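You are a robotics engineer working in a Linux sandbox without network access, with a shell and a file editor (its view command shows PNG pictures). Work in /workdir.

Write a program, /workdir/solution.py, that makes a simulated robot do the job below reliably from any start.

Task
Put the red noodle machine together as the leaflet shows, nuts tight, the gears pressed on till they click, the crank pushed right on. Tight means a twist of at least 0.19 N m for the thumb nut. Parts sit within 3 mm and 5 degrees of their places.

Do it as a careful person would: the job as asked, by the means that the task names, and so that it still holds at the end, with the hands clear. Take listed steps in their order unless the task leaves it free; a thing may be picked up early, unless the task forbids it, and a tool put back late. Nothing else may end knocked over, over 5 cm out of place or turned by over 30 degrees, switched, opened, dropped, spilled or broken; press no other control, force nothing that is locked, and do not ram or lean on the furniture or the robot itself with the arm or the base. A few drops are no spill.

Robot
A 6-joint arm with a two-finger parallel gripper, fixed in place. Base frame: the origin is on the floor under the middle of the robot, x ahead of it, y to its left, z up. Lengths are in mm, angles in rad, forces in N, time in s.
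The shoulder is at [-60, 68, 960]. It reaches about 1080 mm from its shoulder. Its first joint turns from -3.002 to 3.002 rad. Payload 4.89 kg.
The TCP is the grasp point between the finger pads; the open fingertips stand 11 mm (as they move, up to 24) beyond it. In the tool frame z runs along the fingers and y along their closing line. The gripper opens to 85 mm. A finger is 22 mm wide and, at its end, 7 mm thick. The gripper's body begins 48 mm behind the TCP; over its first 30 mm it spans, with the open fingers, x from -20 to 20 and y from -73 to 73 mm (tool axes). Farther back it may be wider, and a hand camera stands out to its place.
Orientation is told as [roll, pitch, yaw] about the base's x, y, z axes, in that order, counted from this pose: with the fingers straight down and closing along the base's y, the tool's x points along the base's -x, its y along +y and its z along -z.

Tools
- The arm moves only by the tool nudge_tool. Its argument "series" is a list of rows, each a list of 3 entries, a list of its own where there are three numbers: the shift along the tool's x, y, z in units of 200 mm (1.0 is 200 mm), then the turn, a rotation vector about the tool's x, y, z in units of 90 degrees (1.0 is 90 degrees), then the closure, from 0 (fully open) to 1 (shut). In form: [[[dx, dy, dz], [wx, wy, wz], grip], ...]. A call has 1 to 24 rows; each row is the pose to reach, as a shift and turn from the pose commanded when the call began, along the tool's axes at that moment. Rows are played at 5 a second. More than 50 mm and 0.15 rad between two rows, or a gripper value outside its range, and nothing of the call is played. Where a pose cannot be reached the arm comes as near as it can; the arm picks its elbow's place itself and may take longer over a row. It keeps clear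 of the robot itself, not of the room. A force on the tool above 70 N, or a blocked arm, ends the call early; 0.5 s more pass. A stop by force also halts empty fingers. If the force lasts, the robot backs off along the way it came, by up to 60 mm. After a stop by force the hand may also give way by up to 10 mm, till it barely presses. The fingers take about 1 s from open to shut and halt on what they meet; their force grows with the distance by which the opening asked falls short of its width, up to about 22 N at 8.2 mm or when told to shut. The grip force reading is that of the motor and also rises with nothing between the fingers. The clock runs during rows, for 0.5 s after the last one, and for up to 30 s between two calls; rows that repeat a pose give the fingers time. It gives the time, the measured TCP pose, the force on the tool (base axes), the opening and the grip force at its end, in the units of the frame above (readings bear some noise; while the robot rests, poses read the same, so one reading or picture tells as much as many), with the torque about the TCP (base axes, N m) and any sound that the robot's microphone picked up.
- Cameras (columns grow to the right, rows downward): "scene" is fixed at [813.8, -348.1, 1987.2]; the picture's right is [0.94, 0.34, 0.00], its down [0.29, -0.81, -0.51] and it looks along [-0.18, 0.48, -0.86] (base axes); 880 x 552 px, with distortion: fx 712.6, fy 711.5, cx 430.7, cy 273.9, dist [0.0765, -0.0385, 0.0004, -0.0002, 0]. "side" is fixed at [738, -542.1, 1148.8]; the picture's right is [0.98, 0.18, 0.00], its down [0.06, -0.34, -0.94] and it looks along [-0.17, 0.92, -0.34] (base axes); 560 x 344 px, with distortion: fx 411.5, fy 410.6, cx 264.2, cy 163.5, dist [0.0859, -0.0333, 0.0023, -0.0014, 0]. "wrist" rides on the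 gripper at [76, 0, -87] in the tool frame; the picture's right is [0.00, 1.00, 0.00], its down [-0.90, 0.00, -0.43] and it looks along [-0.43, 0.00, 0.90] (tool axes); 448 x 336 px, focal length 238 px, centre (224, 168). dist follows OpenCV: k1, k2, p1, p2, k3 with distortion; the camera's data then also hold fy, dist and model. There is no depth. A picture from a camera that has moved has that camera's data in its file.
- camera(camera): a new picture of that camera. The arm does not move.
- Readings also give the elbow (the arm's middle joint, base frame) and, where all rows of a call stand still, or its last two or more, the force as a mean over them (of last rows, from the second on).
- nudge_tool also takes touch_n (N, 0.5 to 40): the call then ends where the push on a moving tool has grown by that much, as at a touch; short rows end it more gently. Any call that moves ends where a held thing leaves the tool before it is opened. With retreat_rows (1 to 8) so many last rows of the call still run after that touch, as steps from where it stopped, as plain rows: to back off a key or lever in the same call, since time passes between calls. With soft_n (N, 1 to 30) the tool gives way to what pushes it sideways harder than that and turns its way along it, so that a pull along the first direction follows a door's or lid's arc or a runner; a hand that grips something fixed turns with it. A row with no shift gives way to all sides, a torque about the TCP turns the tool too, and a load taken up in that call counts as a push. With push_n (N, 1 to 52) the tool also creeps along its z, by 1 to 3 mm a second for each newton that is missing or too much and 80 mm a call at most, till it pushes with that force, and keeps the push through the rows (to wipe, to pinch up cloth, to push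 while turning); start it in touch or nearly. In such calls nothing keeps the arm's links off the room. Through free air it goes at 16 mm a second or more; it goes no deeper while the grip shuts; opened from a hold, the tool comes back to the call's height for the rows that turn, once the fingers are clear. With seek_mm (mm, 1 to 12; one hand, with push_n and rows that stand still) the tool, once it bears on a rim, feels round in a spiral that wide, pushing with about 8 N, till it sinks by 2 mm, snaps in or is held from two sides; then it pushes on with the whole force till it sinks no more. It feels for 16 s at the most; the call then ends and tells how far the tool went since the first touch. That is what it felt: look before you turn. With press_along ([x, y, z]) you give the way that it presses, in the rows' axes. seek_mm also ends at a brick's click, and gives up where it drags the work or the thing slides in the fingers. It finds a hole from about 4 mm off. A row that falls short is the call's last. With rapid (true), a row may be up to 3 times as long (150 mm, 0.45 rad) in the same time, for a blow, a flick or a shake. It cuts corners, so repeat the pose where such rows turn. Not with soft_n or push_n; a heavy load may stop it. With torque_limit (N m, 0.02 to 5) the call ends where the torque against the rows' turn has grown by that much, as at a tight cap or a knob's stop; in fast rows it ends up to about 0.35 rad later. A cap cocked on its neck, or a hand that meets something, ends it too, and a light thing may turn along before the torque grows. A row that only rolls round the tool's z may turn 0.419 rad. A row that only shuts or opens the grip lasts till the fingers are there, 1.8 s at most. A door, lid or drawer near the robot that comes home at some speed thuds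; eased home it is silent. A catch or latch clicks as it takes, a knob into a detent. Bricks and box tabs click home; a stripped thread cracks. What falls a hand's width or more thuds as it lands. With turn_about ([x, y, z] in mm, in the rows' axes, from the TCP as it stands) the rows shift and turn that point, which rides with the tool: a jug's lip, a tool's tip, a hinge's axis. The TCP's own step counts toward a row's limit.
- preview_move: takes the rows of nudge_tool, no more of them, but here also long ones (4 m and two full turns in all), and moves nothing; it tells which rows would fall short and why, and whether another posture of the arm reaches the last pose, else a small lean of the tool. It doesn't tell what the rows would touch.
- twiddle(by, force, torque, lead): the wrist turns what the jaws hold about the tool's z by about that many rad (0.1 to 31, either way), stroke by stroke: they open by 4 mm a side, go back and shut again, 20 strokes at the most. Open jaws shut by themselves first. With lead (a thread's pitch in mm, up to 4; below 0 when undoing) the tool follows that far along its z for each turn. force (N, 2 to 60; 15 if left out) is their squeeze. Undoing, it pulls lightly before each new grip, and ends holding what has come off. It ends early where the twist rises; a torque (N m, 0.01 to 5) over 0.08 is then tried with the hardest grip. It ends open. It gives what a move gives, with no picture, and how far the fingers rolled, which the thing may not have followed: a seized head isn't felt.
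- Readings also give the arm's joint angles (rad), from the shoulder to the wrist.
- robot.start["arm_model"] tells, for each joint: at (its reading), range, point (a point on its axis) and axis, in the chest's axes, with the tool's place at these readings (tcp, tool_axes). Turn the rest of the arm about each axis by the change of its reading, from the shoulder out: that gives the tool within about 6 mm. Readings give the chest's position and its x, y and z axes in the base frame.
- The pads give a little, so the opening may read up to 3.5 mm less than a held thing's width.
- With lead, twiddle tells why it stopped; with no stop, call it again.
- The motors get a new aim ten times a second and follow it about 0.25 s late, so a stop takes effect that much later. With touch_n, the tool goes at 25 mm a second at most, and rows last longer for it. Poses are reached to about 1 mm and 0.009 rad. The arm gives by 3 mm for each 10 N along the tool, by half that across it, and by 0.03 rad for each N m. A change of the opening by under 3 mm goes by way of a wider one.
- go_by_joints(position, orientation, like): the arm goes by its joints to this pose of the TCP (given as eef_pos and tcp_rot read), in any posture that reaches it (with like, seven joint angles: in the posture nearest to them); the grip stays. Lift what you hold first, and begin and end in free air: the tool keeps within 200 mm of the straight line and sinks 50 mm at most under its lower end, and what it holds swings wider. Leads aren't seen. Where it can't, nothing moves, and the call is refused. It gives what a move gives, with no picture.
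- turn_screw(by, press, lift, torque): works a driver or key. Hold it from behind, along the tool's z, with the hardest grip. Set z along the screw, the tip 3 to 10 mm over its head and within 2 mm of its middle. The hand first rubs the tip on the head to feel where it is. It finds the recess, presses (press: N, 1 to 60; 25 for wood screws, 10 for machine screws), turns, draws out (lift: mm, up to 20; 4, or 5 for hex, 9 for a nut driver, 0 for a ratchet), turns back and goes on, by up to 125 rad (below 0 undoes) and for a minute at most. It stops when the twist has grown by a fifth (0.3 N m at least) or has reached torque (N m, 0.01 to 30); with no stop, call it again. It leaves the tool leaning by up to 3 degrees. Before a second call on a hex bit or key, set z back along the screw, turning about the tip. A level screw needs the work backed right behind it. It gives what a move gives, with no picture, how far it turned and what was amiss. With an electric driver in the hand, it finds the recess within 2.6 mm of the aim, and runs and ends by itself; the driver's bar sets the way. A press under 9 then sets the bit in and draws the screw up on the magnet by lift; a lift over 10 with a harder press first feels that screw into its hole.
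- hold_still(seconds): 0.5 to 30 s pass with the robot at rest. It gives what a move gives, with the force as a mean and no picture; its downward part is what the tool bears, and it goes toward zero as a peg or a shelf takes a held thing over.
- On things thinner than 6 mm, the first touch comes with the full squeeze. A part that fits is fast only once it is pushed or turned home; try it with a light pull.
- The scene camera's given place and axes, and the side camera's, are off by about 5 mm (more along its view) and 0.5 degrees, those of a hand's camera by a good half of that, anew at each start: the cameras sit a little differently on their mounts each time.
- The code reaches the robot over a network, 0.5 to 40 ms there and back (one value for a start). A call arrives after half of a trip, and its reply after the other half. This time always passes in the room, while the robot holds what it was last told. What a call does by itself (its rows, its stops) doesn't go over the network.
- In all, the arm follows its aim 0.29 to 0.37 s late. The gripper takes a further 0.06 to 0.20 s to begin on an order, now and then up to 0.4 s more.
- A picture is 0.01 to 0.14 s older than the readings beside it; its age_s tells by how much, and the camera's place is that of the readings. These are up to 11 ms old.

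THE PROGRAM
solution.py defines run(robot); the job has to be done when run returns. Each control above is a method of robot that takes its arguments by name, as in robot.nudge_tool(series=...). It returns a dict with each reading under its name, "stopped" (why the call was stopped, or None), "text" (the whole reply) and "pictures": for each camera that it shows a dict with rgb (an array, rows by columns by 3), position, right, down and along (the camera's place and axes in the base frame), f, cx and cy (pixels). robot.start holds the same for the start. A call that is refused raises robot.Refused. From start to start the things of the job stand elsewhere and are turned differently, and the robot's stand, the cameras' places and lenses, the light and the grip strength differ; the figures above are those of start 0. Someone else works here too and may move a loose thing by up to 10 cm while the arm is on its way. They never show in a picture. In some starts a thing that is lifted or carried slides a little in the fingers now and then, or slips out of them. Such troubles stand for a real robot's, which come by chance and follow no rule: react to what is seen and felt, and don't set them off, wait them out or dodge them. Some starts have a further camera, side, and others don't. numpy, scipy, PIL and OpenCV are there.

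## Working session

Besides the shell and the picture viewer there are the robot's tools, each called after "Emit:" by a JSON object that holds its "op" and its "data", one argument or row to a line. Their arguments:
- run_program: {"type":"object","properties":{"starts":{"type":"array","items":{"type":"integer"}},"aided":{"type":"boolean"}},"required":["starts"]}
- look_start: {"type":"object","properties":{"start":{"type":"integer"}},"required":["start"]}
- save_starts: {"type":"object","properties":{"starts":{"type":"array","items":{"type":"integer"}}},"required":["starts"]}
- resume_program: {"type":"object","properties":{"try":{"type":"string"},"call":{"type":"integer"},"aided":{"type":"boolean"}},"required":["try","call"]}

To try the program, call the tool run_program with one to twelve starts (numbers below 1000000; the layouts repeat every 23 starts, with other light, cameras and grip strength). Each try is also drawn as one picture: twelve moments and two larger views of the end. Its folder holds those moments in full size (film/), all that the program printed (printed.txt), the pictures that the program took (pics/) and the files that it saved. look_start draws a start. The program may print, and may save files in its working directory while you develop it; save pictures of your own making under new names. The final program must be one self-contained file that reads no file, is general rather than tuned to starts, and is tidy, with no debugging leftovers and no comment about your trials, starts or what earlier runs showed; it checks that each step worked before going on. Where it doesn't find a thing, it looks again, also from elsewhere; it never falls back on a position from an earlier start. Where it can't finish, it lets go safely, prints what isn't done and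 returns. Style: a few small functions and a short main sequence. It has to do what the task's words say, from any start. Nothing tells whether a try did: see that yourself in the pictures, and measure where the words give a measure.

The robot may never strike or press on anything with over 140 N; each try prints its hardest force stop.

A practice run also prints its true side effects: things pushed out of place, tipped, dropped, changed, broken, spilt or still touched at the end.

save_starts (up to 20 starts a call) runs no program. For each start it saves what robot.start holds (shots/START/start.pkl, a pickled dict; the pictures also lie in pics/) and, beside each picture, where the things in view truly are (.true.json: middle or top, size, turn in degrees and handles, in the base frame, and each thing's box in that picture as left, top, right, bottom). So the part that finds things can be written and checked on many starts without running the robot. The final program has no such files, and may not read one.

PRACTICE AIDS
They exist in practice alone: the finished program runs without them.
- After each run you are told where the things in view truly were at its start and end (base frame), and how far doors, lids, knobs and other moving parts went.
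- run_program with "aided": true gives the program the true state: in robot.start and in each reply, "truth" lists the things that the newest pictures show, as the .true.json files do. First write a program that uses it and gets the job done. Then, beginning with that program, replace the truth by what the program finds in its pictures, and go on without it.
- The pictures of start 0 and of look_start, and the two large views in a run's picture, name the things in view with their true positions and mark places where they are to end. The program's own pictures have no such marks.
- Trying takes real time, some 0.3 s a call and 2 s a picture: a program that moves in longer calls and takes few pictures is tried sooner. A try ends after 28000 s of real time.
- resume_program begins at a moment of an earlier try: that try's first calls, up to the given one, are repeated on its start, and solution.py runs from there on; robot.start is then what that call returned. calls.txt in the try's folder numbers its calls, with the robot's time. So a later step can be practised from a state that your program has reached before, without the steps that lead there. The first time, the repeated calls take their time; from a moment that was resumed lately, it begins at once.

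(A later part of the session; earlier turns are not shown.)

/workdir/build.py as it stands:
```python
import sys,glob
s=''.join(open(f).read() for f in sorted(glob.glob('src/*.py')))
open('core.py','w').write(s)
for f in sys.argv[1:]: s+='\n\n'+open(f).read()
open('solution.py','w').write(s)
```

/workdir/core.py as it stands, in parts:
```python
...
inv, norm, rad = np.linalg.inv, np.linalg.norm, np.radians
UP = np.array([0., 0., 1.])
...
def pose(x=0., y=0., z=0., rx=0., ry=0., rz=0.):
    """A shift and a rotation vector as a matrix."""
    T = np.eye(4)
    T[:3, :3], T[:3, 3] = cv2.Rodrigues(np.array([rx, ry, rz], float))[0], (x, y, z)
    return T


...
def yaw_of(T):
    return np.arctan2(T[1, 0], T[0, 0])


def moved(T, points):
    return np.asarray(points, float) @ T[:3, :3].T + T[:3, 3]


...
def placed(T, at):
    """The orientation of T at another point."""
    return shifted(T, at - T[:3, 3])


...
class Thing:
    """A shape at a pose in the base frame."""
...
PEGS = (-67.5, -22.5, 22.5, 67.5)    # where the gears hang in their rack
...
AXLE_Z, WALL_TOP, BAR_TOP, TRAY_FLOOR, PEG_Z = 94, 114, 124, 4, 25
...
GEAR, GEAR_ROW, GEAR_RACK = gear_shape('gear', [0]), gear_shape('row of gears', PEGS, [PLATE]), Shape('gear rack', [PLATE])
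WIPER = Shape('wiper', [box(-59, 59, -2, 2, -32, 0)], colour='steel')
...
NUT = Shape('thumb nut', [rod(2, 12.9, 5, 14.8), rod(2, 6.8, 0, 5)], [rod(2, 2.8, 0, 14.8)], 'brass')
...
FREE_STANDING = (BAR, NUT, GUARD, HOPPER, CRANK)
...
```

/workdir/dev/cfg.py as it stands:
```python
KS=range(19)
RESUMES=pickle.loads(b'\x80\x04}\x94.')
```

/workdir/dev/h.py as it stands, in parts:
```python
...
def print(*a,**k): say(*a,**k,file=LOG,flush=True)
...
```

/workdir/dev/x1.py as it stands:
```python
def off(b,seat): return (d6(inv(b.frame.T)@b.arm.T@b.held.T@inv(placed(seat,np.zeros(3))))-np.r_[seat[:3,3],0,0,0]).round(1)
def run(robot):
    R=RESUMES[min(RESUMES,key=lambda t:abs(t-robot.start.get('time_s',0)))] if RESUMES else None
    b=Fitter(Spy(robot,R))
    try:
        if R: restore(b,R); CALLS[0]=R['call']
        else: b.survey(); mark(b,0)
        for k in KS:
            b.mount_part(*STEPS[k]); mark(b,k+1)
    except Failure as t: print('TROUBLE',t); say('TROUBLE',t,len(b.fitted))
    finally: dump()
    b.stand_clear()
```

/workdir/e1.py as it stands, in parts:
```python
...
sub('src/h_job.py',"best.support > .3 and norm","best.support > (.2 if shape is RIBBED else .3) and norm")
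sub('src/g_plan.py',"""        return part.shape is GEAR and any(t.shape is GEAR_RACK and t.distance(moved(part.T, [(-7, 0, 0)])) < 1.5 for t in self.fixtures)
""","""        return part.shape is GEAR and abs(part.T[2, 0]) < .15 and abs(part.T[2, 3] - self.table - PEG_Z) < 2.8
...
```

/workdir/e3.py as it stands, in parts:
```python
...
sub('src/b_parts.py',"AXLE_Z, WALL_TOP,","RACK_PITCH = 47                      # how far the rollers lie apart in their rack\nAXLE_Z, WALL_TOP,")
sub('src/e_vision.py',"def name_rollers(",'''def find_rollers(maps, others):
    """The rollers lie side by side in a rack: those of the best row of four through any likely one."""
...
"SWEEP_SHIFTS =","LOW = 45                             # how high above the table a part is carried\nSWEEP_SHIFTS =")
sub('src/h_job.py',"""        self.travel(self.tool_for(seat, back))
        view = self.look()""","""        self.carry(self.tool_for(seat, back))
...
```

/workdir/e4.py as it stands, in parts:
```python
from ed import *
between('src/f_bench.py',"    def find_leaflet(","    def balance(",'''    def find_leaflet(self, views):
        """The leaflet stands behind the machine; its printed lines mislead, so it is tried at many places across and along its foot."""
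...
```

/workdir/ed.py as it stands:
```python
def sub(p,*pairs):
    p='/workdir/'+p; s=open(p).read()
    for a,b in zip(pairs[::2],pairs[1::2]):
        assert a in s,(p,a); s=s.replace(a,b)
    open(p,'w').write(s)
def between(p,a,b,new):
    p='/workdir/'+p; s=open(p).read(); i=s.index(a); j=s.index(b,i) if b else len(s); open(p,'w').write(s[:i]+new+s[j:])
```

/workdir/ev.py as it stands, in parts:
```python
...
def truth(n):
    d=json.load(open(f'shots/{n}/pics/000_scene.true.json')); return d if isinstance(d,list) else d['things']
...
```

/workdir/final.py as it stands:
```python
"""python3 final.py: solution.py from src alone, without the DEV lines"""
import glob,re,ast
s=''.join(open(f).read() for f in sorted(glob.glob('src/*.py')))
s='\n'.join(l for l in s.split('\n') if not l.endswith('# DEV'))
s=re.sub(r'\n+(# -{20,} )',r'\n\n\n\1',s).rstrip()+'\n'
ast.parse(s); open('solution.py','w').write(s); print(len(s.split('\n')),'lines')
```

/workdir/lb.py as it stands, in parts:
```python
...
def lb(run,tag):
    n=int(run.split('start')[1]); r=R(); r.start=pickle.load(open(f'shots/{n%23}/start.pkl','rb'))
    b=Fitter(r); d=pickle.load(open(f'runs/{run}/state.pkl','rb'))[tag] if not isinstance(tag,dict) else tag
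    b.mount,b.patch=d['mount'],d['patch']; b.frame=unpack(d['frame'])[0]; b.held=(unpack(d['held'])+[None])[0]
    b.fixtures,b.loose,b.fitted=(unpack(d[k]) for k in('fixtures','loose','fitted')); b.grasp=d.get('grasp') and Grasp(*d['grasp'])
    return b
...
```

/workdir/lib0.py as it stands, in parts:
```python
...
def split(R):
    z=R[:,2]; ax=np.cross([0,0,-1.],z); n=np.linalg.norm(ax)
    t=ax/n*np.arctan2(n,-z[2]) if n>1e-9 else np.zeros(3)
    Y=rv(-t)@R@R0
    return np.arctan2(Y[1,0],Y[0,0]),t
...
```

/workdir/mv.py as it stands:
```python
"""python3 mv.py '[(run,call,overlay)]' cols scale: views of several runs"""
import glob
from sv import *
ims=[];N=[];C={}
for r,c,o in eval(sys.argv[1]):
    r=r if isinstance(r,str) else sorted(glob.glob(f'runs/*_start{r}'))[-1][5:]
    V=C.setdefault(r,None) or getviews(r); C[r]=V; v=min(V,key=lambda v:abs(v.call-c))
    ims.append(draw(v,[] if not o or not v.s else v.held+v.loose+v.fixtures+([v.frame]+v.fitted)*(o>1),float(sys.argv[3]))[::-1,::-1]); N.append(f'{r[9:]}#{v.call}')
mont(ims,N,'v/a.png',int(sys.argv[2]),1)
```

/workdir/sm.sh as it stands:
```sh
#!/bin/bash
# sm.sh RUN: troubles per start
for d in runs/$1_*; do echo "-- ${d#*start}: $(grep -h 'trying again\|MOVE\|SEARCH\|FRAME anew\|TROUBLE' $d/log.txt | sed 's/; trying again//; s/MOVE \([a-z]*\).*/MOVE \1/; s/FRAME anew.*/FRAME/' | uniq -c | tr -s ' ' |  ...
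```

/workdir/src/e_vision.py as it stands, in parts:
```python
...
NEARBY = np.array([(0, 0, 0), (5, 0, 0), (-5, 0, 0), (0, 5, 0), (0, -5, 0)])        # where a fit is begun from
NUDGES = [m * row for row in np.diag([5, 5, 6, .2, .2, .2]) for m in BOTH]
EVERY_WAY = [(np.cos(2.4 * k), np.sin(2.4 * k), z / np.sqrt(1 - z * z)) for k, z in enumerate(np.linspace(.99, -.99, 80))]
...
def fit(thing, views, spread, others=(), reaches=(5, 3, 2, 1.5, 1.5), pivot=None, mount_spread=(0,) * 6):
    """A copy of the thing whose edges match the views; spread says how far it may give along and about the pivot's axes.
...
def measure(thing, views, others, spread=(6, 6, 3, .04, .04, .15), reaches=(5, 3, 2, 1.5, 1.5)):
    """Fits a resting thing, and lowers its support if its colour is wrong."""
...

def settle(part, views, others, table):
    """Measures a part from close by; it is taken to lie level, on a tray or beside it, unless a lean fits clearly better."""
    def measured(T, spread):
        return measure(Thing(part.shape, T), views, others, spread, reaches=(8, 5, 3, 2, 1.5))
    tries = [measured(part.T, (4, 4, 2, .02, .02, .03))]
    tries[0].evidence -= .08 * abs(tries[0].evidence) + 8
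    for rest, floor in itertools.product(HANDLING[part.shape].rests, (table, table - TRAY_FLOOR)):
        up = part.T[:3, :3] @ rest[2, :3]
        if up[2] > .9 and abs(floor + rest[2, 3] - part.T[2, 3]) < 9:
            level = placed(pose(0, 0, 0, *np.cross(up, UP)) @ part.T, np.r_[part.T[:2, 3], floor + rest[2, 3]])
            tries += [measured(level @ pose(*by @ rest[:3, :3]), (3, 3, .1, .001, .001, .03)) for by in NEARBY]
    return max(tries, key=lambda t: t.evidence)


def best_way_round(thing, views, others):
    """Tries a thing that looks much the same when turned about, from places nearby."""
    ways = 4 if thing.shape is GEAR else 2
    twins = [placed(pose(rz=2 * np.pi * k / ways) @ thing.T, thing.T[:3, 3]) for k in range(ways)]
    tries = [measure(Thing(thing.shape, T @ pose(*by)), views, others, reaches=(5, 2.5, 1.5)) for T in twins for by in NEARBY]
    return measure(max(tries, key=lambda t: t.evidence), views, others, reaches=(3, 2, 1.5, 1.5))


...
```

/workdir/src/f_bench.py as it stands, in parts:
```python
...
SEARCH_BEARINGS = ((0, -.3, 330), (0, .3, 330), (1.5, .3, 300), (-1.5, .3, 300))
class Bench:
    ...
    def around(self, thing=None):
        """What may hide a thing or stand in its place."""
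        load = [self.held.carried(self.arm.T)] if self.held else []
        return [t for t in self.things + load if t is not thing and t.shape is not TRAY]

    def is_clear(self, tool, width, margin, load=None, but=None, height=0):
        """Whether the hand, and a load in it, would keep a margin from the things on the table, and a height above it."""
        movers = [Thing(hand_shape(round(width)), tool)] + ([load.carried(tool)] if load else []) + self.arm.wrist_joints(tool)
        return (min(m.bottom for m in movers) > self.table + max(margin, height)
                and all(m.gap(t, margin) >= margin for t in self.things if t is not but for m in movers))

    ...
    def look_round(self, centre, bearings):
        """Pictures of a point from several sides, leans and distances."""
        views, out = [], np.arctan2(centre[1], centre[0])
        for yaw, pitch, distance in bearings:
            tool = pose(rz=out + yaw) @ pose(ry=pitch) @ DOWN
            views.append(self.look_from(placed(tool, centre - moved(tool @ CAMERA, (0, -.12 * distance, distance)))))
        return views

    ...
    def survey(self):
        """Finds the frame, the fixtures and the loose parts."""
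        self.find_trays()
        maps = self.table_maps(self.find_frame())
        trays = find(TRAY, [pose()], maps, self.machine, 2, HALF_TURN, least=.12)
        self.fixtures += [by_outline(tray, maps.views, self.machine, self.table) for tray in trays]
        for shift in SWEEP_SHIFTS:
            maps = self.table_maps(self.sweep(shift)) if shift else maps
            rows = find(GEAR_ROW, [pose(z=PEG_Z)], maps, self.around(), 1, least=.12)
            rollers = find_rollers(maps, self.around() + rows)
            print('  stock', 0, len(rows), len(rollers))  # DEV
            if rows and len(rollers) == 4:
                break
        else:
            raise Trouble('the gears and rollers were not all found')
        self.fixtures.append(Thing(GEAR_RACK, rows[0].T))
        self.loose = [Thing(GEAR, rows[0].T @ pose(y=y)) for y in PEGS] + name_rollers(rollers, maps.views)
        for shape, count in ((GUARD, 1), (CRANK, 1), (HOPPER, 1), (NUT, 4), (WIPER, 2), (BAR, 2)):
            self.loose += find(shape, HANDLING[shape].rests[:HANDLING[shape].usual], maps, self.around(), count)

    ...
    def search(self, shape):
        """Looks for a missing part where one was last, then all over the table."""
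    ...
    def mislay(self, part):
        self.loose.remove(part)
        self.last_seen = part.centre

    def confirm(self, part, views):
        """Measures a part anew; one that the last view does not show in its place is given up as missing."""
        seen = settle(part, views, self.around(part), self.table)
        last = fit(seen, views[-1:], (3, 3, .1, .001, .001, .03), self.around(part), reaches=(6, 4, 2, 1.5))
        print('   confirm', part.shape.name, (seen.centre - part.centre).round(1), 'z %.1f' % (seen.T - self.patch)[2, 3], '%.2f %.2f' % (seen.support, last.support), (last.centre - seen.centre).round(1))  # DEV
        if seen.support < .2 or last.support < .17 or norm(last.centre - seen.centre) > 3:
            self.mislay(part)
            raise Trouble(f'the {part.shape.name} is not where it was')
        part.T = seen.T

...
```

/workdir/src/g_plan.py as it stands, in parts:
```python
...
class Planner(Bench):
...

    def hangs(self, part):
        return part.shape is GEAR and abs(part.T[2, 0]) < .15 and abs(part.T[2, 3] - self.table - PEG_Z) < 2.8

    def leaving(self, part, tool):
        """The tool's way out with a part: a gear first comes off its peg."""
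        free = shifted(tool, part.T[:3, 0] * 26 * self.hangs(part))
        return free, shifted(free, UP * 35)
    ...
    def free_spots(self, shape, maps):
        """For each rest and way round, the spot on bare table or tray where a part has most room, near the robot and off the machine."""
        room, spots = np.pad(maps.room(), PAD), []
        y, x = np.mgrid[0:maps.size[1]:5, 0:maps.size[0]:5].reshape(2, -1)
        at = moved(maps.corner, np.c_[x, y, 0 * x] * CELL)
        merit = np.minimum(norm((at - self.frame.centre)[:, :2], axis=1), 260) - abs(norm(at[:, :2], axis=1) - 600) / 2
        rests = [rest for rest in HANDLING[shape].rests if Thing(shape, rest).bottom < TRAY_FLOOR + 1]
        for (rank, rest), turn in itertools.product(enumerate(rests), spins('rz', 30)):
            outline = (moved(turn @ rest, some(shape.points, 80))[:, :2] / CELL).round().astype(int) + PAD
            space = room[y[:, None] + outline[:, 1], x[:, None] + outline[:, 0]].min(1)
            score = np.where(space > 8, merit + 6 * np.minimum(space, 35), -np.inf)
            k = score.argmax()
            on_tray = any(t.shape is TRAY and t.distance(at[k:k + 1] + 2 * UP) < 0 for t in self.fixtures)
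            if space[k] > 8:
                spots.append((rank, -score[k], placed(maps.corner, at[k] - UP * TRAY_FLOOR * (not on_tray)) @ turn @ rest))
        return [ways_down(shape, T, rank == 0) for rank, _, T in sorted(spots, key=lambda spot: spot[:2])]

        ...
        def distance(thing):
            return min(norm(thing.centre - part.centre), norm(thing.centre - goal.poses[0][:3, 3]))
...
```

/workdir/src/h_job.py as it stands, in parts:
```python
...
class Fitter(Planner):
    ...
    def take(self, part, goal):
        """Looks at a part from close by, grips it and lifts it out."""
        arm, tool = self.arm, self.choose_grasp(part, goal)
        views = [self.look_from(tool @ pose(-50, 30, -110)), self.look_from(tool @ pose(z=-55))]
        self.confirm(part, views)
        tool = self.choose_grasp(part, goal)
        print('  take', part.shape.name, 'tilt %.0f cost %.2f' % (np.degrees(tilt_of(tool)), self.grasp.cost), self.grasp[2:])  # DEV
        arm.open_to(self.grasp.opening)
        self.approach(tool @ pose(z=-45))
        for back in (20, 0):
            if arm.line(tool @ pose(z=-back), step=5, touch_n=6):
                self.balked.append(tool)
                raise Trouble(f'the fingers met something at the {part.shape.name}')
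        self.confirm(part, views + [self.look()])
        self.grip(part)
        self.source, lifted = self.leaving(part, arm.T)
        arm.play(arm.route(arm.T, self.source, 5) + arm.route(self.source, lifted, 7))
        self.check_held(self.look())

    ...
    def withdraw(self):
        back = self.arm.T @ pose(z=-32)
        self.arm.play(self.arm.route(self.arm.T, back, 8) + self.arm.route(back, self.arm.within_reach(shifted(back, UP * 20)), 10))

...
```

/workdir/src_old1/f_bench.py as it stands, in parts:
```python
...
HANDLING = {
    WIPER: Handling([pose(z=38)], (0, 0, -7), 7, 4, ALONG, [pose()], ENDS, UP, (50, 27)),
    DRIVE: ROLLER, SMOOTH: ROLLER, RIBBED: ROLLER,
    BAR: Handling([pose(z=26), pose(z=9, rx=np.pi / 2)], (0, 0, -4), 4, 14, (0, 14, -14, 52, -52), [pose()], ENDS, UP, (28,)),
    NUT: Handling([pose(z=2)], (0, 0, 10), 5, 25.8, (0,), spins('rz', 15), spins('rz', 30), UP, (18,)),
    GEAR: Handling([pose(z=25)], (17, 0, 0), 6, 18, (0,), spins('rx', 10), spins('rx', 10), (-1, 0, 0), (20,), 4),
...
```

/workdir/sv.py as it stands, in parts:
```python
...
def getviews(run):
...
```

```bash
cd /workdir && export OMP_NUM_THREADS=1 OPENBLAS_NUM_THREADS=1; cat > t74.py <<'E'
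from lb import *
import glob
for d in sorted(glob.glob('runs/02[67]*')):
    run=d[5:]; n=int(run[9:]); b=lb(run,0); tr=truth(n%23); o=[]
    for t in b.loose:
        if t.shape is NUT: continue
        q=min((q for q in tr if t.shape.name.split()[-1] in q['name']),key=lambda q:norm(t.centre-q['centre'])); e=(t.centre-q['centre'])@t.T[:3,:3]
        if norm(e)>2.6: o.append(f'{t.shape.name} {e.round(1)}')
    print(n,*o)
E
python3 t74.py; sed -n '1,/^== 2 /p' runs/027_start65/log.txt | cut -c1-170; grep -B8 -A3 'FRAME anew' runs/027_start{68,69,70}/log.txt | grep -i 'frame\|==' | cut -c1-150
```

```text
46 wiper [-0.8 -1.4  5.9]
47 wiper [0.2 1.6 5.6] bar [344.   61.4  -2.2]
48
49 drive roller [ 19.4 505.3   8.6] ribbed roller [-10.7   0.    0.8] bar [-218.7  -99.1  -19.9]
50 wiper [0.2 2.2 5.7]
51 wiper [0.5 2.1 6.2]
52
53
54
55
56 wiper [0.7 2.1 7. ]
57
58
59 wiper [-0.4  2.   6.3]
60
61
62
64
65
66 wiper [1.  1.7 6. ]
67
68
69
70
  calibrate 0 [5069, 4176, 5070, 4176, 5070, 4177] 0.57
  stock 0 1 4
== 0 call 63 cpu 96
   confirm wiper [-0.6  0.6 -4.7] z 34.0 0.52 0.52 [ 0.2 -0.8 -0. ]
  take wiper tilt 0 cost 0.00 (4, 18)
   confirm wiper [ 0.1 -0.1  4. ] z 38.0 0.58 0.66 [0.  0.2 0. ]
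   #79 held [ 0.   0.1 -0.  -0.2 -0.   0.2] 65 [-0.   0.1 -0.  -0.2  0.   0.2] -915 w3.9
== 0h call 79 cpu 98
   #82 held [ 0.  -0.2 -0.   0.1 -0.  -0.1] 67 [ 0.2 -0.1 -0.1  0.1  0.1 -0.2] -930 w3.9
      frame [ 0.3 -0.2  0.1] 0.65
   #86 held [ 0.  -0.1  0.  -0.  -0.  -0. ] 29 [-1.4 -0.1  0.  -0.   3.5 -0. ] -948 w3.9
   #89 nudge_tool {'touch_n': 5} F [-2.4  1.8 -0.6] w 3.9 |  stopped in row 14: 
  at wiper [-0.4  0.1  2.   0.2 -0.1  0. ] tilt 0 short 0
  pushed [-0.3  0.3  0.7  0.2 -0.   0. ] [-6.6, 3.9, 9.3] [0.15, -0.11, -0.03]
  inspect 1 [-0.6  0.2 -0.4] 0.65
== 1 call 95 cpu 98
   confirm wiper [-0.  -0.1 -2. ] z 36.7 0.74 0.69 [ 0.   0.1 -0. ]
  take wiper tilt 1 cost 0.01 (4, 18)
   #106 nudge_tool {'touch_n': 6} F [-0.2 -0.6 -0.3] w 18.0 |  stopped in row 3: 
the fingers met something at the wiper; trying again
   confirm wiper [-0.1  0.4  1.3] z 38.0 0.66 0.69 [-0.   0.1 -0. ]
  take wiper tilt 0 cost 0.15 (4, 18)
   #119 nudge_tool {'touch_n': 6} F [ 0.1 -0.3  0.7] w 17.6 |  stopped in row 4: 
the fingers met something at the wiper; trying again
   confirm wiper [-0.  -0.3 -4. ] z 34.0 0.66 0.74 [ 0.   0.5 -0. ]
  take wiper tilt 0 cost 0.15 (4, 18)
   confirm wiper [-0.2  0.   2.5] z 36.5 0.69 0.51 [-0.7  0.1 -0. ]
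   #138 held [ 0.  -0.1 -0.  -0.  -0.  -0.1] 52 [-0.9 -0.1  0.  -0.   0.  -0.1] -928 w4.0
== 1h call 138 cpu 101
   #141 held [ 0.  -0.2 -0.  -0.   0.  -0. ] 53 [-0.1 -0.2 -0.1 -0.  -3.4 -0. ] -927 w4.0
      frame [ 0.3  0.2 -0. ] 0.62
   #145 held [-0.   0.1 -0.  -0.1  0.   0.1] 36 [-1.5  0.1  0.  -0.1  3.5  0.1] -938 w4.0
  at wiper [-0.6  0.3 -0.2  0.2 -0.   0.1] tilt 0 short 0
  pushed [-0.6  0.3 -1.1  0.2 -0.2  0.1] [-5.0, 2.9, 9.5] [0.07, 0.13, -0.09]
  inspect 1 [-0.  -0.1  0. ] 0.73
== 2 call 154 cpu 102
runs/027_start68/log.txt-== 17 call 741 cpu 156
runs/027_start68/log.txt-== 17h call 758 cpu 158
runs/027_start68/log.txt-      frame [-1.4 -2.6  0.1] 0.38
runs/027_start68/log.txt:  FRAME anew [ 0.7  2.5  0.8 -0.   0.5 -0.1] 0.45
runs/027_start69/log.txt-== 9 call 361 cpu 132
runs/027_start69/log.txt-== 9h call 378 cpu 134
runs/027_start69/log.txt-      frame [ 0.6 -0.9  1.1] 0.32
runs/027_start69/log.txt:  FRAME anew [-0.6  1.2  0.1  0.1  0.1 -1.2] 0.50
runs/027_start69/log.txt-== 12 call 500 cpu 154
runs/027_start69/log.txt-== 12h call 517 cpu 155
runs/027_start69/log.txt-      frame [-0.1 -2.  -0.2] 0.46
runs/027_start69/log.txt:  FRAME anew [ 0.2  1.8  0.2 -0.  -0.   0.3] 0.54
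runs/027_start70/log.txt-== 13 call 575 cpu 185
runs/027_start70/log.txt-== 13h call 592 cpu 186
runs/027_start70/log.txt-      frame [-0.6 -0.4 -0.4] 0.24
runs/027_start70/log.txt:  FRAME anew [ 0.8  0.4  0.4 -0.2 -0.1  0.4] 0.51
```

```bash
cd /workdir && export OMP_NUM_THREADS=1 OPENBLAS_NUM_THREADS=1; python3 mv.py "[(65,99,1),(65,102,1),(65,112,1),(65,115,1),(65,125,1),(65,128,1)]" 3 1.2; grep -A14 '^#10[56] ' runs/027_start65/full.txt | cut -c1-250 | grep -v 'chest\|elbow'
```

```text
#105 nudge_tool {'touch_n': 6}
time_s: 191.9
eef_pos: [834.0, 46.6, 807.4]
tcp_rot: [-0.007, 0.0, 1.475]
force: [-0.3, 0.6, 1.4]
ft_torque: [0.03, -0.03, 0.01]
width: 18.0
grip_force: 0.1
joint angles: [-0.113, 0.852, 0.0, 1.227, 2.086, 1.571, -1.588]
joints allow a turn about the tool's z of: [4.538, -1.396]
[]
#106 nudge_tool {'touch_n': 6}
time_s: 193.1
eef_pos: [834.5, 46.4, 805.1]
tcp_rot: [-0.007, -0.002, 1.476]
force: [-0.2, -0.6, -0.3]
ft_torque: [0.01, 0.01, -0.01]
width: 18.0
grip_force: 0.1
joint angles: [-0.113, 0.855, 0.0, 1.227, 2.089, 1.569, -1.59]
joints allow a turn about the tool's z of: [4.538, -1.396]
stopped in row 3: the force on the tool changed by as much as was asked; the commanded pose now lies on the row's line, as far along as the tool got
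['stopped in row 3']
```

View /workdir/v/a.png

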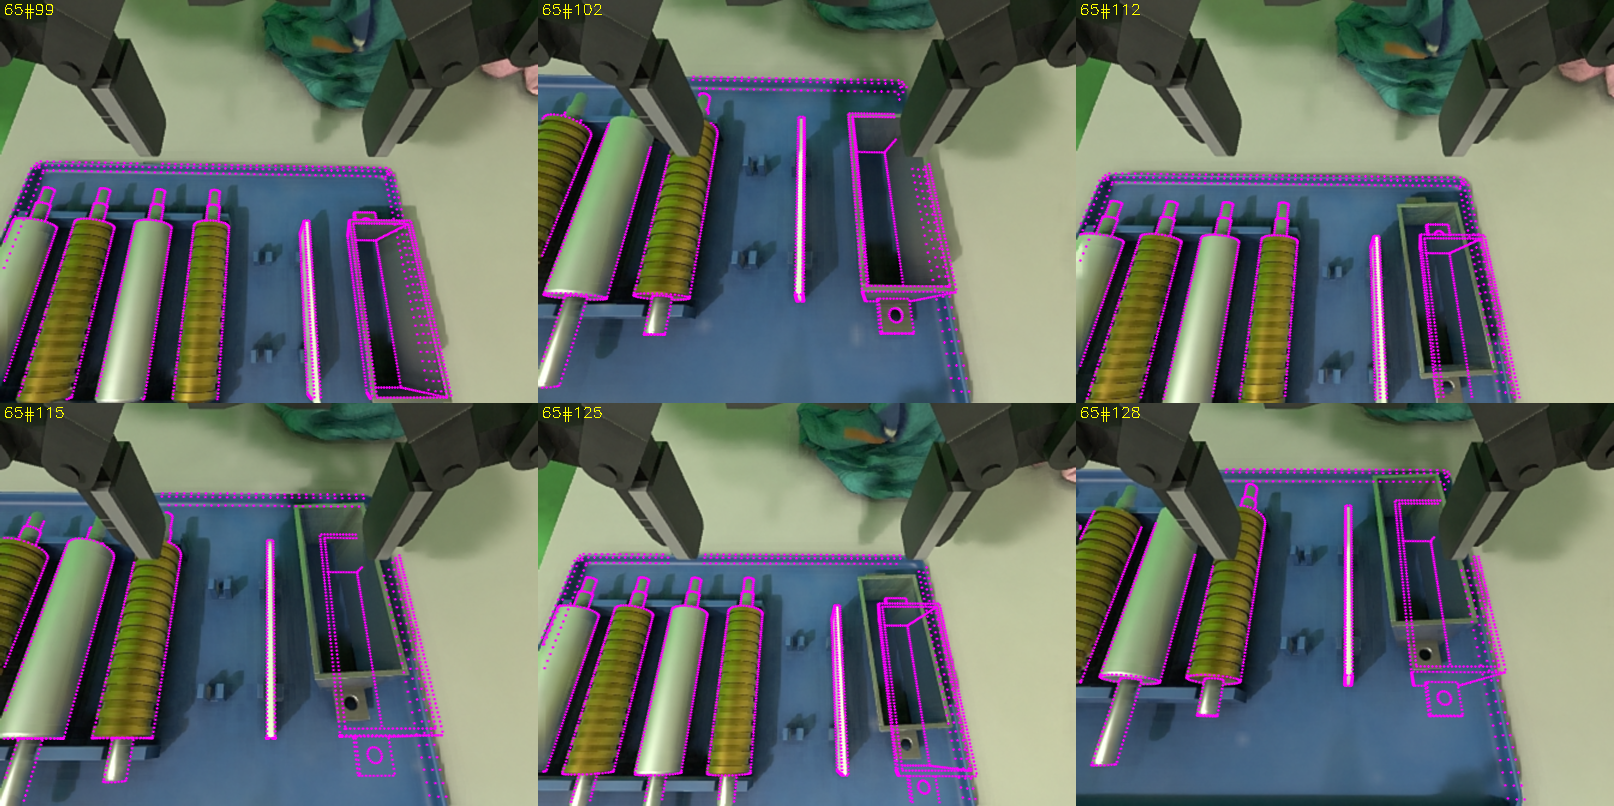

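```bash
cd /workdir && export OMP_NUM_THREADS=1 OPENBLAS_NUM_THREADS=1; cat > e5.py <<'E'
from ed import *
between('src/e_vision.py',"def settle(","def best_way_round(",'''def is_racked(shape, rest):
    """Whether a rest is in a rack, above the tray's floor."""
    return Thing(shape, rest).bottom > TRAY_FLOOR + 1


def settle(part, views, others, table, may_lean=True):
    """Measures a part from close by; it is taken to lie level, on a tray or beside it, unless a lean fits clearly better."""
    def measured(T, spread):
        return measure(Thing(part.shape, T), views, others, spread, reaches=(8, 5, 3, 2, 1.5))
    leaning, tries = measured(part.T, (4, 4, 2, .02, .02, .03)), []
    leaning.evidence -= .08 * abs(leaning.evidence) + 8
    for rest in HANDLING[part.shape].rests:
        up = part.T[:3, :3] @ rest[2, :3]
        for floor in (table, table - TRAY_FLOOR)[:2 - is_racked(part.shape, rest)]:
            if up[2] > .9 and abs(floor + rest[2, 3] - part.T[2, 3]) < 9:
                level = placed(pose(0, 0, 0, *np.cross(up, UP)) @ part.T, np.r_[part.T[:2, 3], floor + rest[2, 3]])
                tries += [measured(level @ pose(*by @ rest[:3, :3]), LEVEL) for by in NEARBY]
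    tries += [leaning] * (may_lean or not tries)
    return max((t for t in tries if t.support >= max(u.support for u in tries) / 2), key=lambda t: t.evidence)


''')
sub('src/e_vision.py',"NUDGES =","LEVEL = (3, 3, .1, .001, .001, .03)  # how far a fit may give when the thing lies level\nNUDGES =")
sub('src/g_plan.py',"if Thing(shape, rest).bottom < TRAY_FLOOR + 1]","if not is_racked(shape, rest)]",
'''    def hangs(self, part):
        return part.shape is GEAR and abs(part.T[2, 0]) < .15 and abs(part.T[2, 3] - self.table - PEG_Z) < 2.8

''','')
sub('src/f_bench.py',"    def is_clear(",'''    def hangs(self, part):
        """Whether a part is a gear on its peg: it is at the rack, or else as high and as upright as it would be there."""
        at_rack = any(t.shape is GEAR_RACK and t.distance(moved(part.T, [(-7, 0, 0)])) < 1.5 for t in self.fixtures)
        return part.shape is GEAR and (at_rack or abs(part.T[2, 0]) < .25 and abs(part.T[2, 3] - self.table - PEG_Z) < 2.8)

    def is_clear(''',
'''        self.fixtures.append(Thing(GEAR_RACK, rows[0].T))
        self.loose = [Thing(GEAR, rows[0].T @ pose(y=y)) for y in PEGS] +''','''        level = Thing(GEAR_ROW, pose(*rows[0].T[:2, 3], self.table + PEG_Z, rz=yaw_of(rows[0].T)))
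        rack = Thing(GEAR_RACK, measure(level, maps.views, self.around(), LEVEL).T)
        self.fixtures.append(rack)
        self.loose = [Thing(GEAR, rack.T @ pose(y=y)) for y in PEGS] +''',
'''        seen = settle(part, views, self.around(part), self.table)
        last = fit(seen, views[-1:], (3, 3, .1, .001, .001, .03), self.around(part), reaches=(6, 4, 2, 1.5))
''','''        hanging, others = self.hangs(part), self.around(part)
        seen = settle(part, views, others, self.table, may_lean=not hanging)
        last = fit(seen, views[-1:], LEVEL, others, reaches=(6, 4, 2, 1.5))
''',
"if seen.support < .2 or last.support < .17 or norm(last.centre - seen.centre) > 3:","if min(seen.support, last.support + .03) < (.1 if hanging else .2) or norm(last.centre - seen.centre) > 3:",
"    def confirm(",'''    def review(self, point):
        """Looks again at the things that stand free round a point; one that has been moved is looked for."""
        views = self.look_round(np.r_[point[:2], self.table], SEARCH_BEARINGS)
        for part in [t for t in self.loose if t.shape in FREE_STANDING and norm((t.centre - point)[:2]) < 130]:
            seen = settle(part, views, self.around(part), self.table)
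            part.T = seen.T
            print('  review', part.shape.name, '%.2f' % seen.support)  # DEV
            if seen.support < .25:
                self.mislay(part)
                self.loose.append(self.search(part.shape))

    def confirm(''')
sub('src/h_job.py',"""                self.balked.append(tool)
""","""                self.balked.append(tool)
                self.withdraw()
                self.review(part.centre)
""")
E
python3 e5.py; python3 build.py; cat > t75.py <<'E'
"""every confirm before a grip, replayed"""
from lb import *
import glob
for run in [x[5:] for g in sys.argv[1:] for x in sorted(glob.glob('runs/'+g))]:
    V=getviews(run); o=[]; n=int(run[9:]); tr=truth(n%23); b0=lb(run,0); T0=[t for t in b0.fixtures if t.shape is GEAR_RACK][0].T
    W=V[:14]
    for v in W: v.T=v.nominal@b0.mount; v.image*=V[20].s['gain']
    rack=measure(Thing(GEAR_ROW,pose(*T0[:2,3],b0.table+25,rz=yaw_of(T0))),W,b0.machine,LEVEL).T
    for k in range(22,len(V)-1):
        a,c=V[k],V[k+1]
        if a.s and c.held and not a.held and c.held[0].shape in(GEAR,WIPER):
            b=lb(run,V[k-2].s); sh=c.held[0].shape; part=min((t for t in b.loose if t.shape is sh),key=lambda t:norm(t.centre-a.tool[:3,3]))
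            if sh is GEAR: part.T=min((rack@pose(y=y) for y in PEGS),key=lambda T:norm((T-part.T)[:3,3]))
            s=''
            for vs in (V[k-2:k],V[k-2:k+1]):
                seen=settle(part,vs,b.around(part),b.table,not b.hangs(part)); last=fit(seen,vs[-1:],LEVEL,b.around(part),reaches=(6,4,2,1.5)); part.T=seen.T
                s+='%d/%d%s '%(seen.support*100,last.support*100,'!'*int(norm(last.centre-seen.centre)>2.5))
            q=min((q for q in tr if sh.name in q['name']),key=lambda q:norm(seen.centre-q['centre']))
            o.append(sh.name[0]+' '+s+str(((seen.centre-q['centre'])@seen.T[:3,:3]).round().astype(int).tolist()).replace(' ',''))
    print(n,*o,sep=' | ',flush=True)
E
(python3 t75.py "026_start5[2-5]" "027_start5*" "027_start70" > o1.txt &); python3 t75.py "027_start6*"; sleep 3; cat o1.txt
```

```text
60 | w 61/67 54/57 [-1,-1,0] | w 55/59 53/56 [0,-1,0] | g 39/45 30/32 [0,0,0] | g 29/30 26/29 [2,-1,0] | g 28/29 24/24 [5,-2,0] | g 29/28 24/27 [4,-2,0]
61 | w 71/71 66/77 [0,0,0] | w 57/61 54/57 [-1,0,0] | g 39/50 28/34 [0,0,0] | g 37/46 37/35 [0,0,0] | g 25/46 21/34 [-1,0,0] | g 25/50 21/36 [-1,0,0]
62 | w 70/50 56/58 [0,0,-2] | w 52/58 44/51 [0,0,-2] | g 29/37 23/36 [-1,0,0] | g 29/38 27/36 [-1,0,0] | g 28/36 23/34 [-1,0,0] | g 38/40 30/35 [0,0,0]
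64 | w 50/52 44/45 [-1,-1,1] | w 72/71 69/69 [0,0,-1] | g 40/46 36/35 [-1,0,-1] | g 41/42 39/38 [-1,0,-1] | g 38/38 29/33 [-1,0,-1] | g 47/51 41/33 [-1,0,-1]
65 | w 53/52 57/65 [0,0,0] | w 69/71 67/50 [0,0,-1] | g 27/46 26/42 [-1,0,0] | g 30/36 22/31 [2,-1,0] | g 34/39 26/30 [3,-1,0] | g 39/37 31/29 [3,-1,0]
66 | w 64/63 59/71 [1,0,0] | w 69/69 65/71 [-1,0,0] | g 41/43 32/41 [-1,0,0] | g 37/47 35/43 [0,0,0] | g 35/47 32/40 [-1,0,0] | g 38/46 37/40 [-1,0,0]
67 | w 72/63 73/76 [0,0,0] | w 62/61 62/68 [0,0,0] | g 42/44 34/38 [0,0,0] | g 39/43 33/35 [-1,0,0] | g 33/47 28/35 [-1,0,0] | g 47/47 39/32 [1,0,0]
68 | w 75/73 72/76 [0,1,0] | w 74/75 71/70 [0,0,0] | g 42/40 33/38 [0,0,0] | g 44/41 33/32 [0,0,0] | g 41/40 40/35 [0,-1,0] | g 38/42 30/33 [0,-1,0]
69 | w 71/70 69/74 [0,0,0] | w 73/62 74/70 [0,0,-1] | g 42/40 39/34 [-1,0,0] | g 43/41 41/36 [0,0,0] | g 39/42 32/30 [-1,0,0] | g 42/47 36/32 [0,0,0]
52 | w 76/62 72/60 [0,1,0] | w 61/60 59/52 [0,-1,0] | g 41/40 30/32 [-1,0,0] | g 30/40 23/31 [-1,1,0] | g 44/48 32/30 [0,1,0] | g 31/39 24/28 [0,0,0]
53 | w 67/68 62/68 [0,0,0] | w 70/71 69/66 [1,1,0] | w 70/70 71/78 [0,0,-1] | g 39/49 41/39 [0,-1,0] | g 35/42 30/35 [0,-1,0] | g 39/44 33/40 [0,-1,0] | g 36/41 27/36 [0,-2,0]
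54 | w 71/68 67/79 [0,0,0] | w 55/62 52/56 [0,0,0] | g 40/47 38/39 [-1,0,0] | g 33/50 39/39 [-1,0,0] | g 43/48 43/39 [-1,0,0] | g 46/38 43/40 [-1,0,0]
55 | w 67/63 67/76 [0,0,0] | w 57/63 54/58 [-1,0,0] | g 42/50 33/40 [0,0,0] | g 39/43 35/37 [0,0,0] | g 44/51 36/30 [2,0,0] | g 35/44 26/31 [1,-1,0]
58 | w 61/60 53/33 [1,0,0] | w 68/55 69/74 [0,0,0] | g 30/41 28/29 [0,0,0] | g 26/31 23/27 [0,0,0]
59 | w 56/56 52/57 [0,0,0] | w 61/58 58/63 [0,0,0] | g 40/48 32/41 [-1,0,0] | g 45/49 35/36 [0,0,0] | g 34/45 34/35 [0,0,0] | g 47/51 36/34 [0,0,0]
70 | w 65/57 64/72 [-1,0,0] | w 45/45 45/54 [0,0,0] | g 35/47 26/36 [-1,0,0] | g 41/39 31/37 [-1,1,0] | g 35/40 30/32 [-1,1,0] | g 41/50 34/33 [-1,1,0]
```

```bash
cd /workdir && cat mk.py; sed -i 's/for k in KS:/for k in (KS or range(len(b.fitted),len(b.fitted)+(2 if len(b.fitted)<5 else 4))):/' dev/x1.py; python3 mk.py dev/x1.py "None" 027_start65 1 027_start58 12
```

```text
"""python3 mk.py dev/x.py 'KS' [run tag]...: builds a dev solution, optionally resuming from marked states"""
import sys,pickle,subprocess
R={}
for run,t in zip(sys.argv[3::2],sys.argv[4::2]):
    S=pickle.load(open(f'runs/{run}/state.pkl','rb')); d=S[int(t) if t.isdigit() else t]
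    tm=[float(l.split()[1]) for l in open(f'runs/{run}/calls.txt') if l.split()[0]==str(d['call'])][0]; R[tm]=d; print(run,'call',d['call'],tm)
open('dev/cfg.py','w').write(f'KS={sys.argv[2]}\nRESUMES=pickle.loads({pickle.dumps(R)!r})\n')
subprocess.run(['python3','build.py','dev/h.py','dev/cfg.py']+sys.argv[1].split(','))
027_start65 call 95 177.3
027_start58 call 489 1423.1
```

Emit:
{"op": "resume_program", "data": {
  "try": "027_start65",
  "call": 95
}}

```text
start 65: the program ran to its end; ended at 381 s after 99 calls; force stops 0; side effects: none; picture: runs/028_start65/film.png
truly, at the start (base frame, mm): machine frame middle [758.0, -215.0, 808.0], turned -176.0 degrees; roller wiper middle [801.0, 50.0, 762.0], turned -95.0 degrees; roller wiper middle [835.0, 47.0, 762.0], turned -95.0 degrees; drive roller middle [712.0, 53.0, 764.0], turned -5.0 degrees; smooth roller middle [619.0, 73.0, 764.0], turned -5.0 degrees; ribbed roller middle [759.0, 60.0, 764.0], turned -5.0 degrees; ribbed roller middle [666.0, 69.0, 764.0], turned -5.0 degrees; bearing bar middle [801.0, -450.0, 762.0], turned 80.0 degrees; bearing bar middle [593.0, -265.0, 758.0], turned -11.0 degrees; hopper middle [890.0, 42.0, 764.0], turned -95.0 degrees; gear guard middle [739.0, -710.0, 791.0], turned 64.0 degrees; crank middle [881.0, -600.0, 754.0], turned 0.0 degrees; gear middle [692.0, -529.0, 765.0], turned -142.0 degrees; gear middle [737.0, -529.0, 765.0], turned -142.0 degrees; gear middle [782.0, -529.0, 765.0], turned -142.0 degrees; gear middle [827.0, -529.0, 765.0], turned -142.0 degrees
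truly, at the end (base frame, mm): machine frame middle [759.0, -215.0, 808.0], turned -176.0 degrees; roller wiper middle [740.0, -170.0, 803.0], turned 4.0 degrees; roller wiper middle [747.0, -263.0, 803.0], turned 4.0 degrees; drive roller middle [735.0, -170.0, 834.0], turned -86.0 degrees; smooth roller middle [619.0, 73.0, 764.0], turned -5.0 degrees; ribbed roller middle [759.0, 60.0, 764.0], turned -5.0 degrees; ribbed roller middle [666.0, 69.0, 764.0], turned -5.0 degrees; bearing bar middle [801.0, -450.0, 762.0], turned 80.0 degrees; bearing bar middle [593.0, -265.0, 758.0], turned -11.0 degrees; hopper middle [883.0, 70.0, 764.0], turned -91.0 degrees; gear guard middle [739.0, -710.0, 791.0], turned 64.0 degrees; crank middle [881.0, -600.0, 754.0], turned 0.0 degrees; gear middle [692.0, -529.0, 765.0], turned -142.0 degrees; gear middle [737.0, -529.0, 765.0], turned -142.0 degrees; gear middle [782.0, -529.0, 765.0], turned -142.0 degrees; gear middle [827.0, -529.0, 765.0], turned -142.0 degrees
cpu 76
```

Emit:
{"op": "resume_program", "data": {
  "try": "027_start58",
  "call": 489
}}

```text
start 58: the program ran to its end; ended at 1702 s after 188 calls; force stops 0; side effects: none; picture: runs/029_start58/film.png
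truly, at the start (base frame, mm): machine frame middle [599.0, -305.0, 808.0], turned -159.0 degrees; roller wiper middle [851.0, -62.0, 762.0], turned -130.0 degrees; roller wiper middle [877.0, -83.0, 762.0], turned -130.0 degrees; drive roller middle [779.0, -8.0, 764.0], turned -40.0 degrees; smooth roller middle [714.0, 61.0, 764.0], turned -40.0 degrees; ribbed roller middle [822.0, -29.0, 764.0], turned -40.0 degrees; ribbed roller middle [750.0, 31.0, 764.0], turned -40.0 degrees; bearing bar middle [464.0, -427.0, 762.0], turned -135.0 degrees; bearing bar middle [511.0, -718.0, 758.0], turned -53.0 degrees; hopper middle [919.0, -118.0, 764.0], turned -130.0 degrees; gear guard middle [254.0, -613.0, 791.0], turned -106.0 degrees; crank middle [411.0, -623.0, 754.0], turned -45.0 degrees; gear middle [327.0, -439.0, 765.0], turned -108.0 degrees; gear middle [359.0, -471.0, 765.0], turned -116.0 degrees; gear middle [391.0, -503.0, 765.0], turned -124.0 degrees; gear middle [422.0, -535.0, 765.0], turned -133.0 degrees
truly, at the end (base frame, mm): machine frame middle [599.0, -305.0, 808.0], turned -159.0 degrees; roller wiper middle [601.0, -356.0, 803.0], turned 21.0 degrees; roller wiper middle [568.0, -268.0, 803.0], turned -159.0 degrees; drive roller middle [562.0, -269.0, 834.0], turned -69.0 degrees; smooth roller middle [584.0, -293.0, 834.0], turned -68.0 degrees; ribbed roller middle [607.0, -353.0, 834.0], turned -69.0 degrees; ribbed roller middle [596.0, -325.0, 834.0], turned -68.0 degrees; bearing bar middle [523.0, -336.0, 857.0], turned 21.0 degrees; bearing bar middle [647.0, -286.0, 857.0], turned -159.0 degrees; hopper middle [919.0, -119.0, 764.0], turned -130.0 degrees; gear guard middle [254.0, -613.0, 791.0], turned -106.0 degrees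; crank middle [411.0, -623.0, 754.0], turned -45.0 degrees; gear middle [681.0, -324.0, 834.0], turned -69.0 degrees; gear middle [670.0, -296.0, 834.0], turned 112.0 degrees; gear middle [657.0, -264.0, 834.0], turned -68.0 degrees; gear middle [647.0, -236.0, 834.0], turned -68.0 degrees
cpu 8
```

```bash
cd /workdir; ./sm.sh 028; ./sm.sh 029; grep -h 'review\|trying\|SEARCH\|take\|MOVE' runs/028_start65/log.txt | cut -c1-170; grep -h 'confirm\|at gear\|home\|take' runs/029_start58/log.txt | cut -c1-130; python3 final.py; wc -l solution.py; grep -n 'DEV\|CALLS\|d6(\|mark(' solution.py
```

```text
-- 65:  1 the fingers met something at the wiper| 1 there is no good way to grip the drive roller| == 3 call 193 cpu 76
-- 58:  == 16 call 676 cpu 8
  take wiper tilt 1 cost 0.02 (4, 18)
  review hopper 0.33
the fingers met something at the wiper; trying again
  take wiper tilt 1 cost 0.31 (4, 18)
there is no good way to grip the drive roller; trying again
  take drive roller tilt 0 cost 0.80 (28.2, 32.8)
   confirm gear [-0.7 -0.9  1.1] z 25.0 0.28 0.38 [-0.2 -0.1 -0. ]
  take gear tilt 0 cost 0.00 (18, 32)
   confirm gear [-0.   0.1  0. ] z 25.0 0.27 0.30 [ 0.  0. -0.]
  at gear [-2.4  0.3 -0.4  0.1  0.3  0.2] tilt 0 short 4
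  home 4 [ 1.2  0.7 -0.2] [-4.   0.6 -0.5] snap
   confirm gear [-0.5 -0.6  0.9] z 25.0 0.25 0.43 [-0.1 -0.1 -0. ]
  take gear tilt 0 cost 0.00 (18, 32)
   confirm gear [-0.  0.  0.] z 25.0 0.23 0.31 [ 0.4  0.3 -0. ]
  at gear [-15.6   0.1   0.8  -0.1   0.   -0.4] tilt 20 short 4
  at gear [-15.7   1.3   0.6  -0.1   0.   -0. ] tilt 20 short 4
  at gear [-2.3 -1.2 -1.   0.3 -0.2  0. ] tilt 19 short 4
  home 4 [ 1.1 -0.7 -0.8] [-6.4  1.   0.1] snap
   confirm gear [-0.  -0.5  0.6] z 25.0 0.30 0.36 [ 0.1  0.  -0. ]
  take gear tilt 0 cost 0.00 (18, 32)
   confirm gear [-0.2  0.2  0. ] z 25.0 0.27 0.30 [-0.   0.3 -0. ]
  at gear [-15.6   0.6   0.8   0.1   0.4   0.1] tilt 3 short 4
  at gear [-15.6   1.3   1.2  -0.1   0.1   0.1] tilt 3 short 4
  at gear [-15.5  -1.4   0.8  -0.1   0.2   0.3] tilt 3 short 4
  home 4 [ 1.1  0.6 -0.2] [-4.4  0.   0.6] snap
   confirm gear [ 0.1 -0.8  0.4] z 25.0 0.30 0.39 [-0.   0.1 -0. ]
  take gear tilt 0 cost 0.00 (18, 32)
   confirm gear [-0.   0.1  0. ] z 25.0 0.28 0.33 [ 0.1  0.2 -0. ]
  at gear [-3.4 -0.1 -0.2 -0.1  0.1 -0.5] tilt 20 short 4
  home 4 [ 1.1 -0.  -1.1] [-3.8 -0.2  0.3] snap
1488 lines
1487 solution.py
```

```bash
cd /workdir; wc -l solution.py; python3 -c "import ast;ast.parse(open('solution.py').read());print('ok')"; grep -n "DEV\|open(\|pickle" solution.py | head; cp solution.py final_v1.py
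```

```text
1487 solution.py
ok
```

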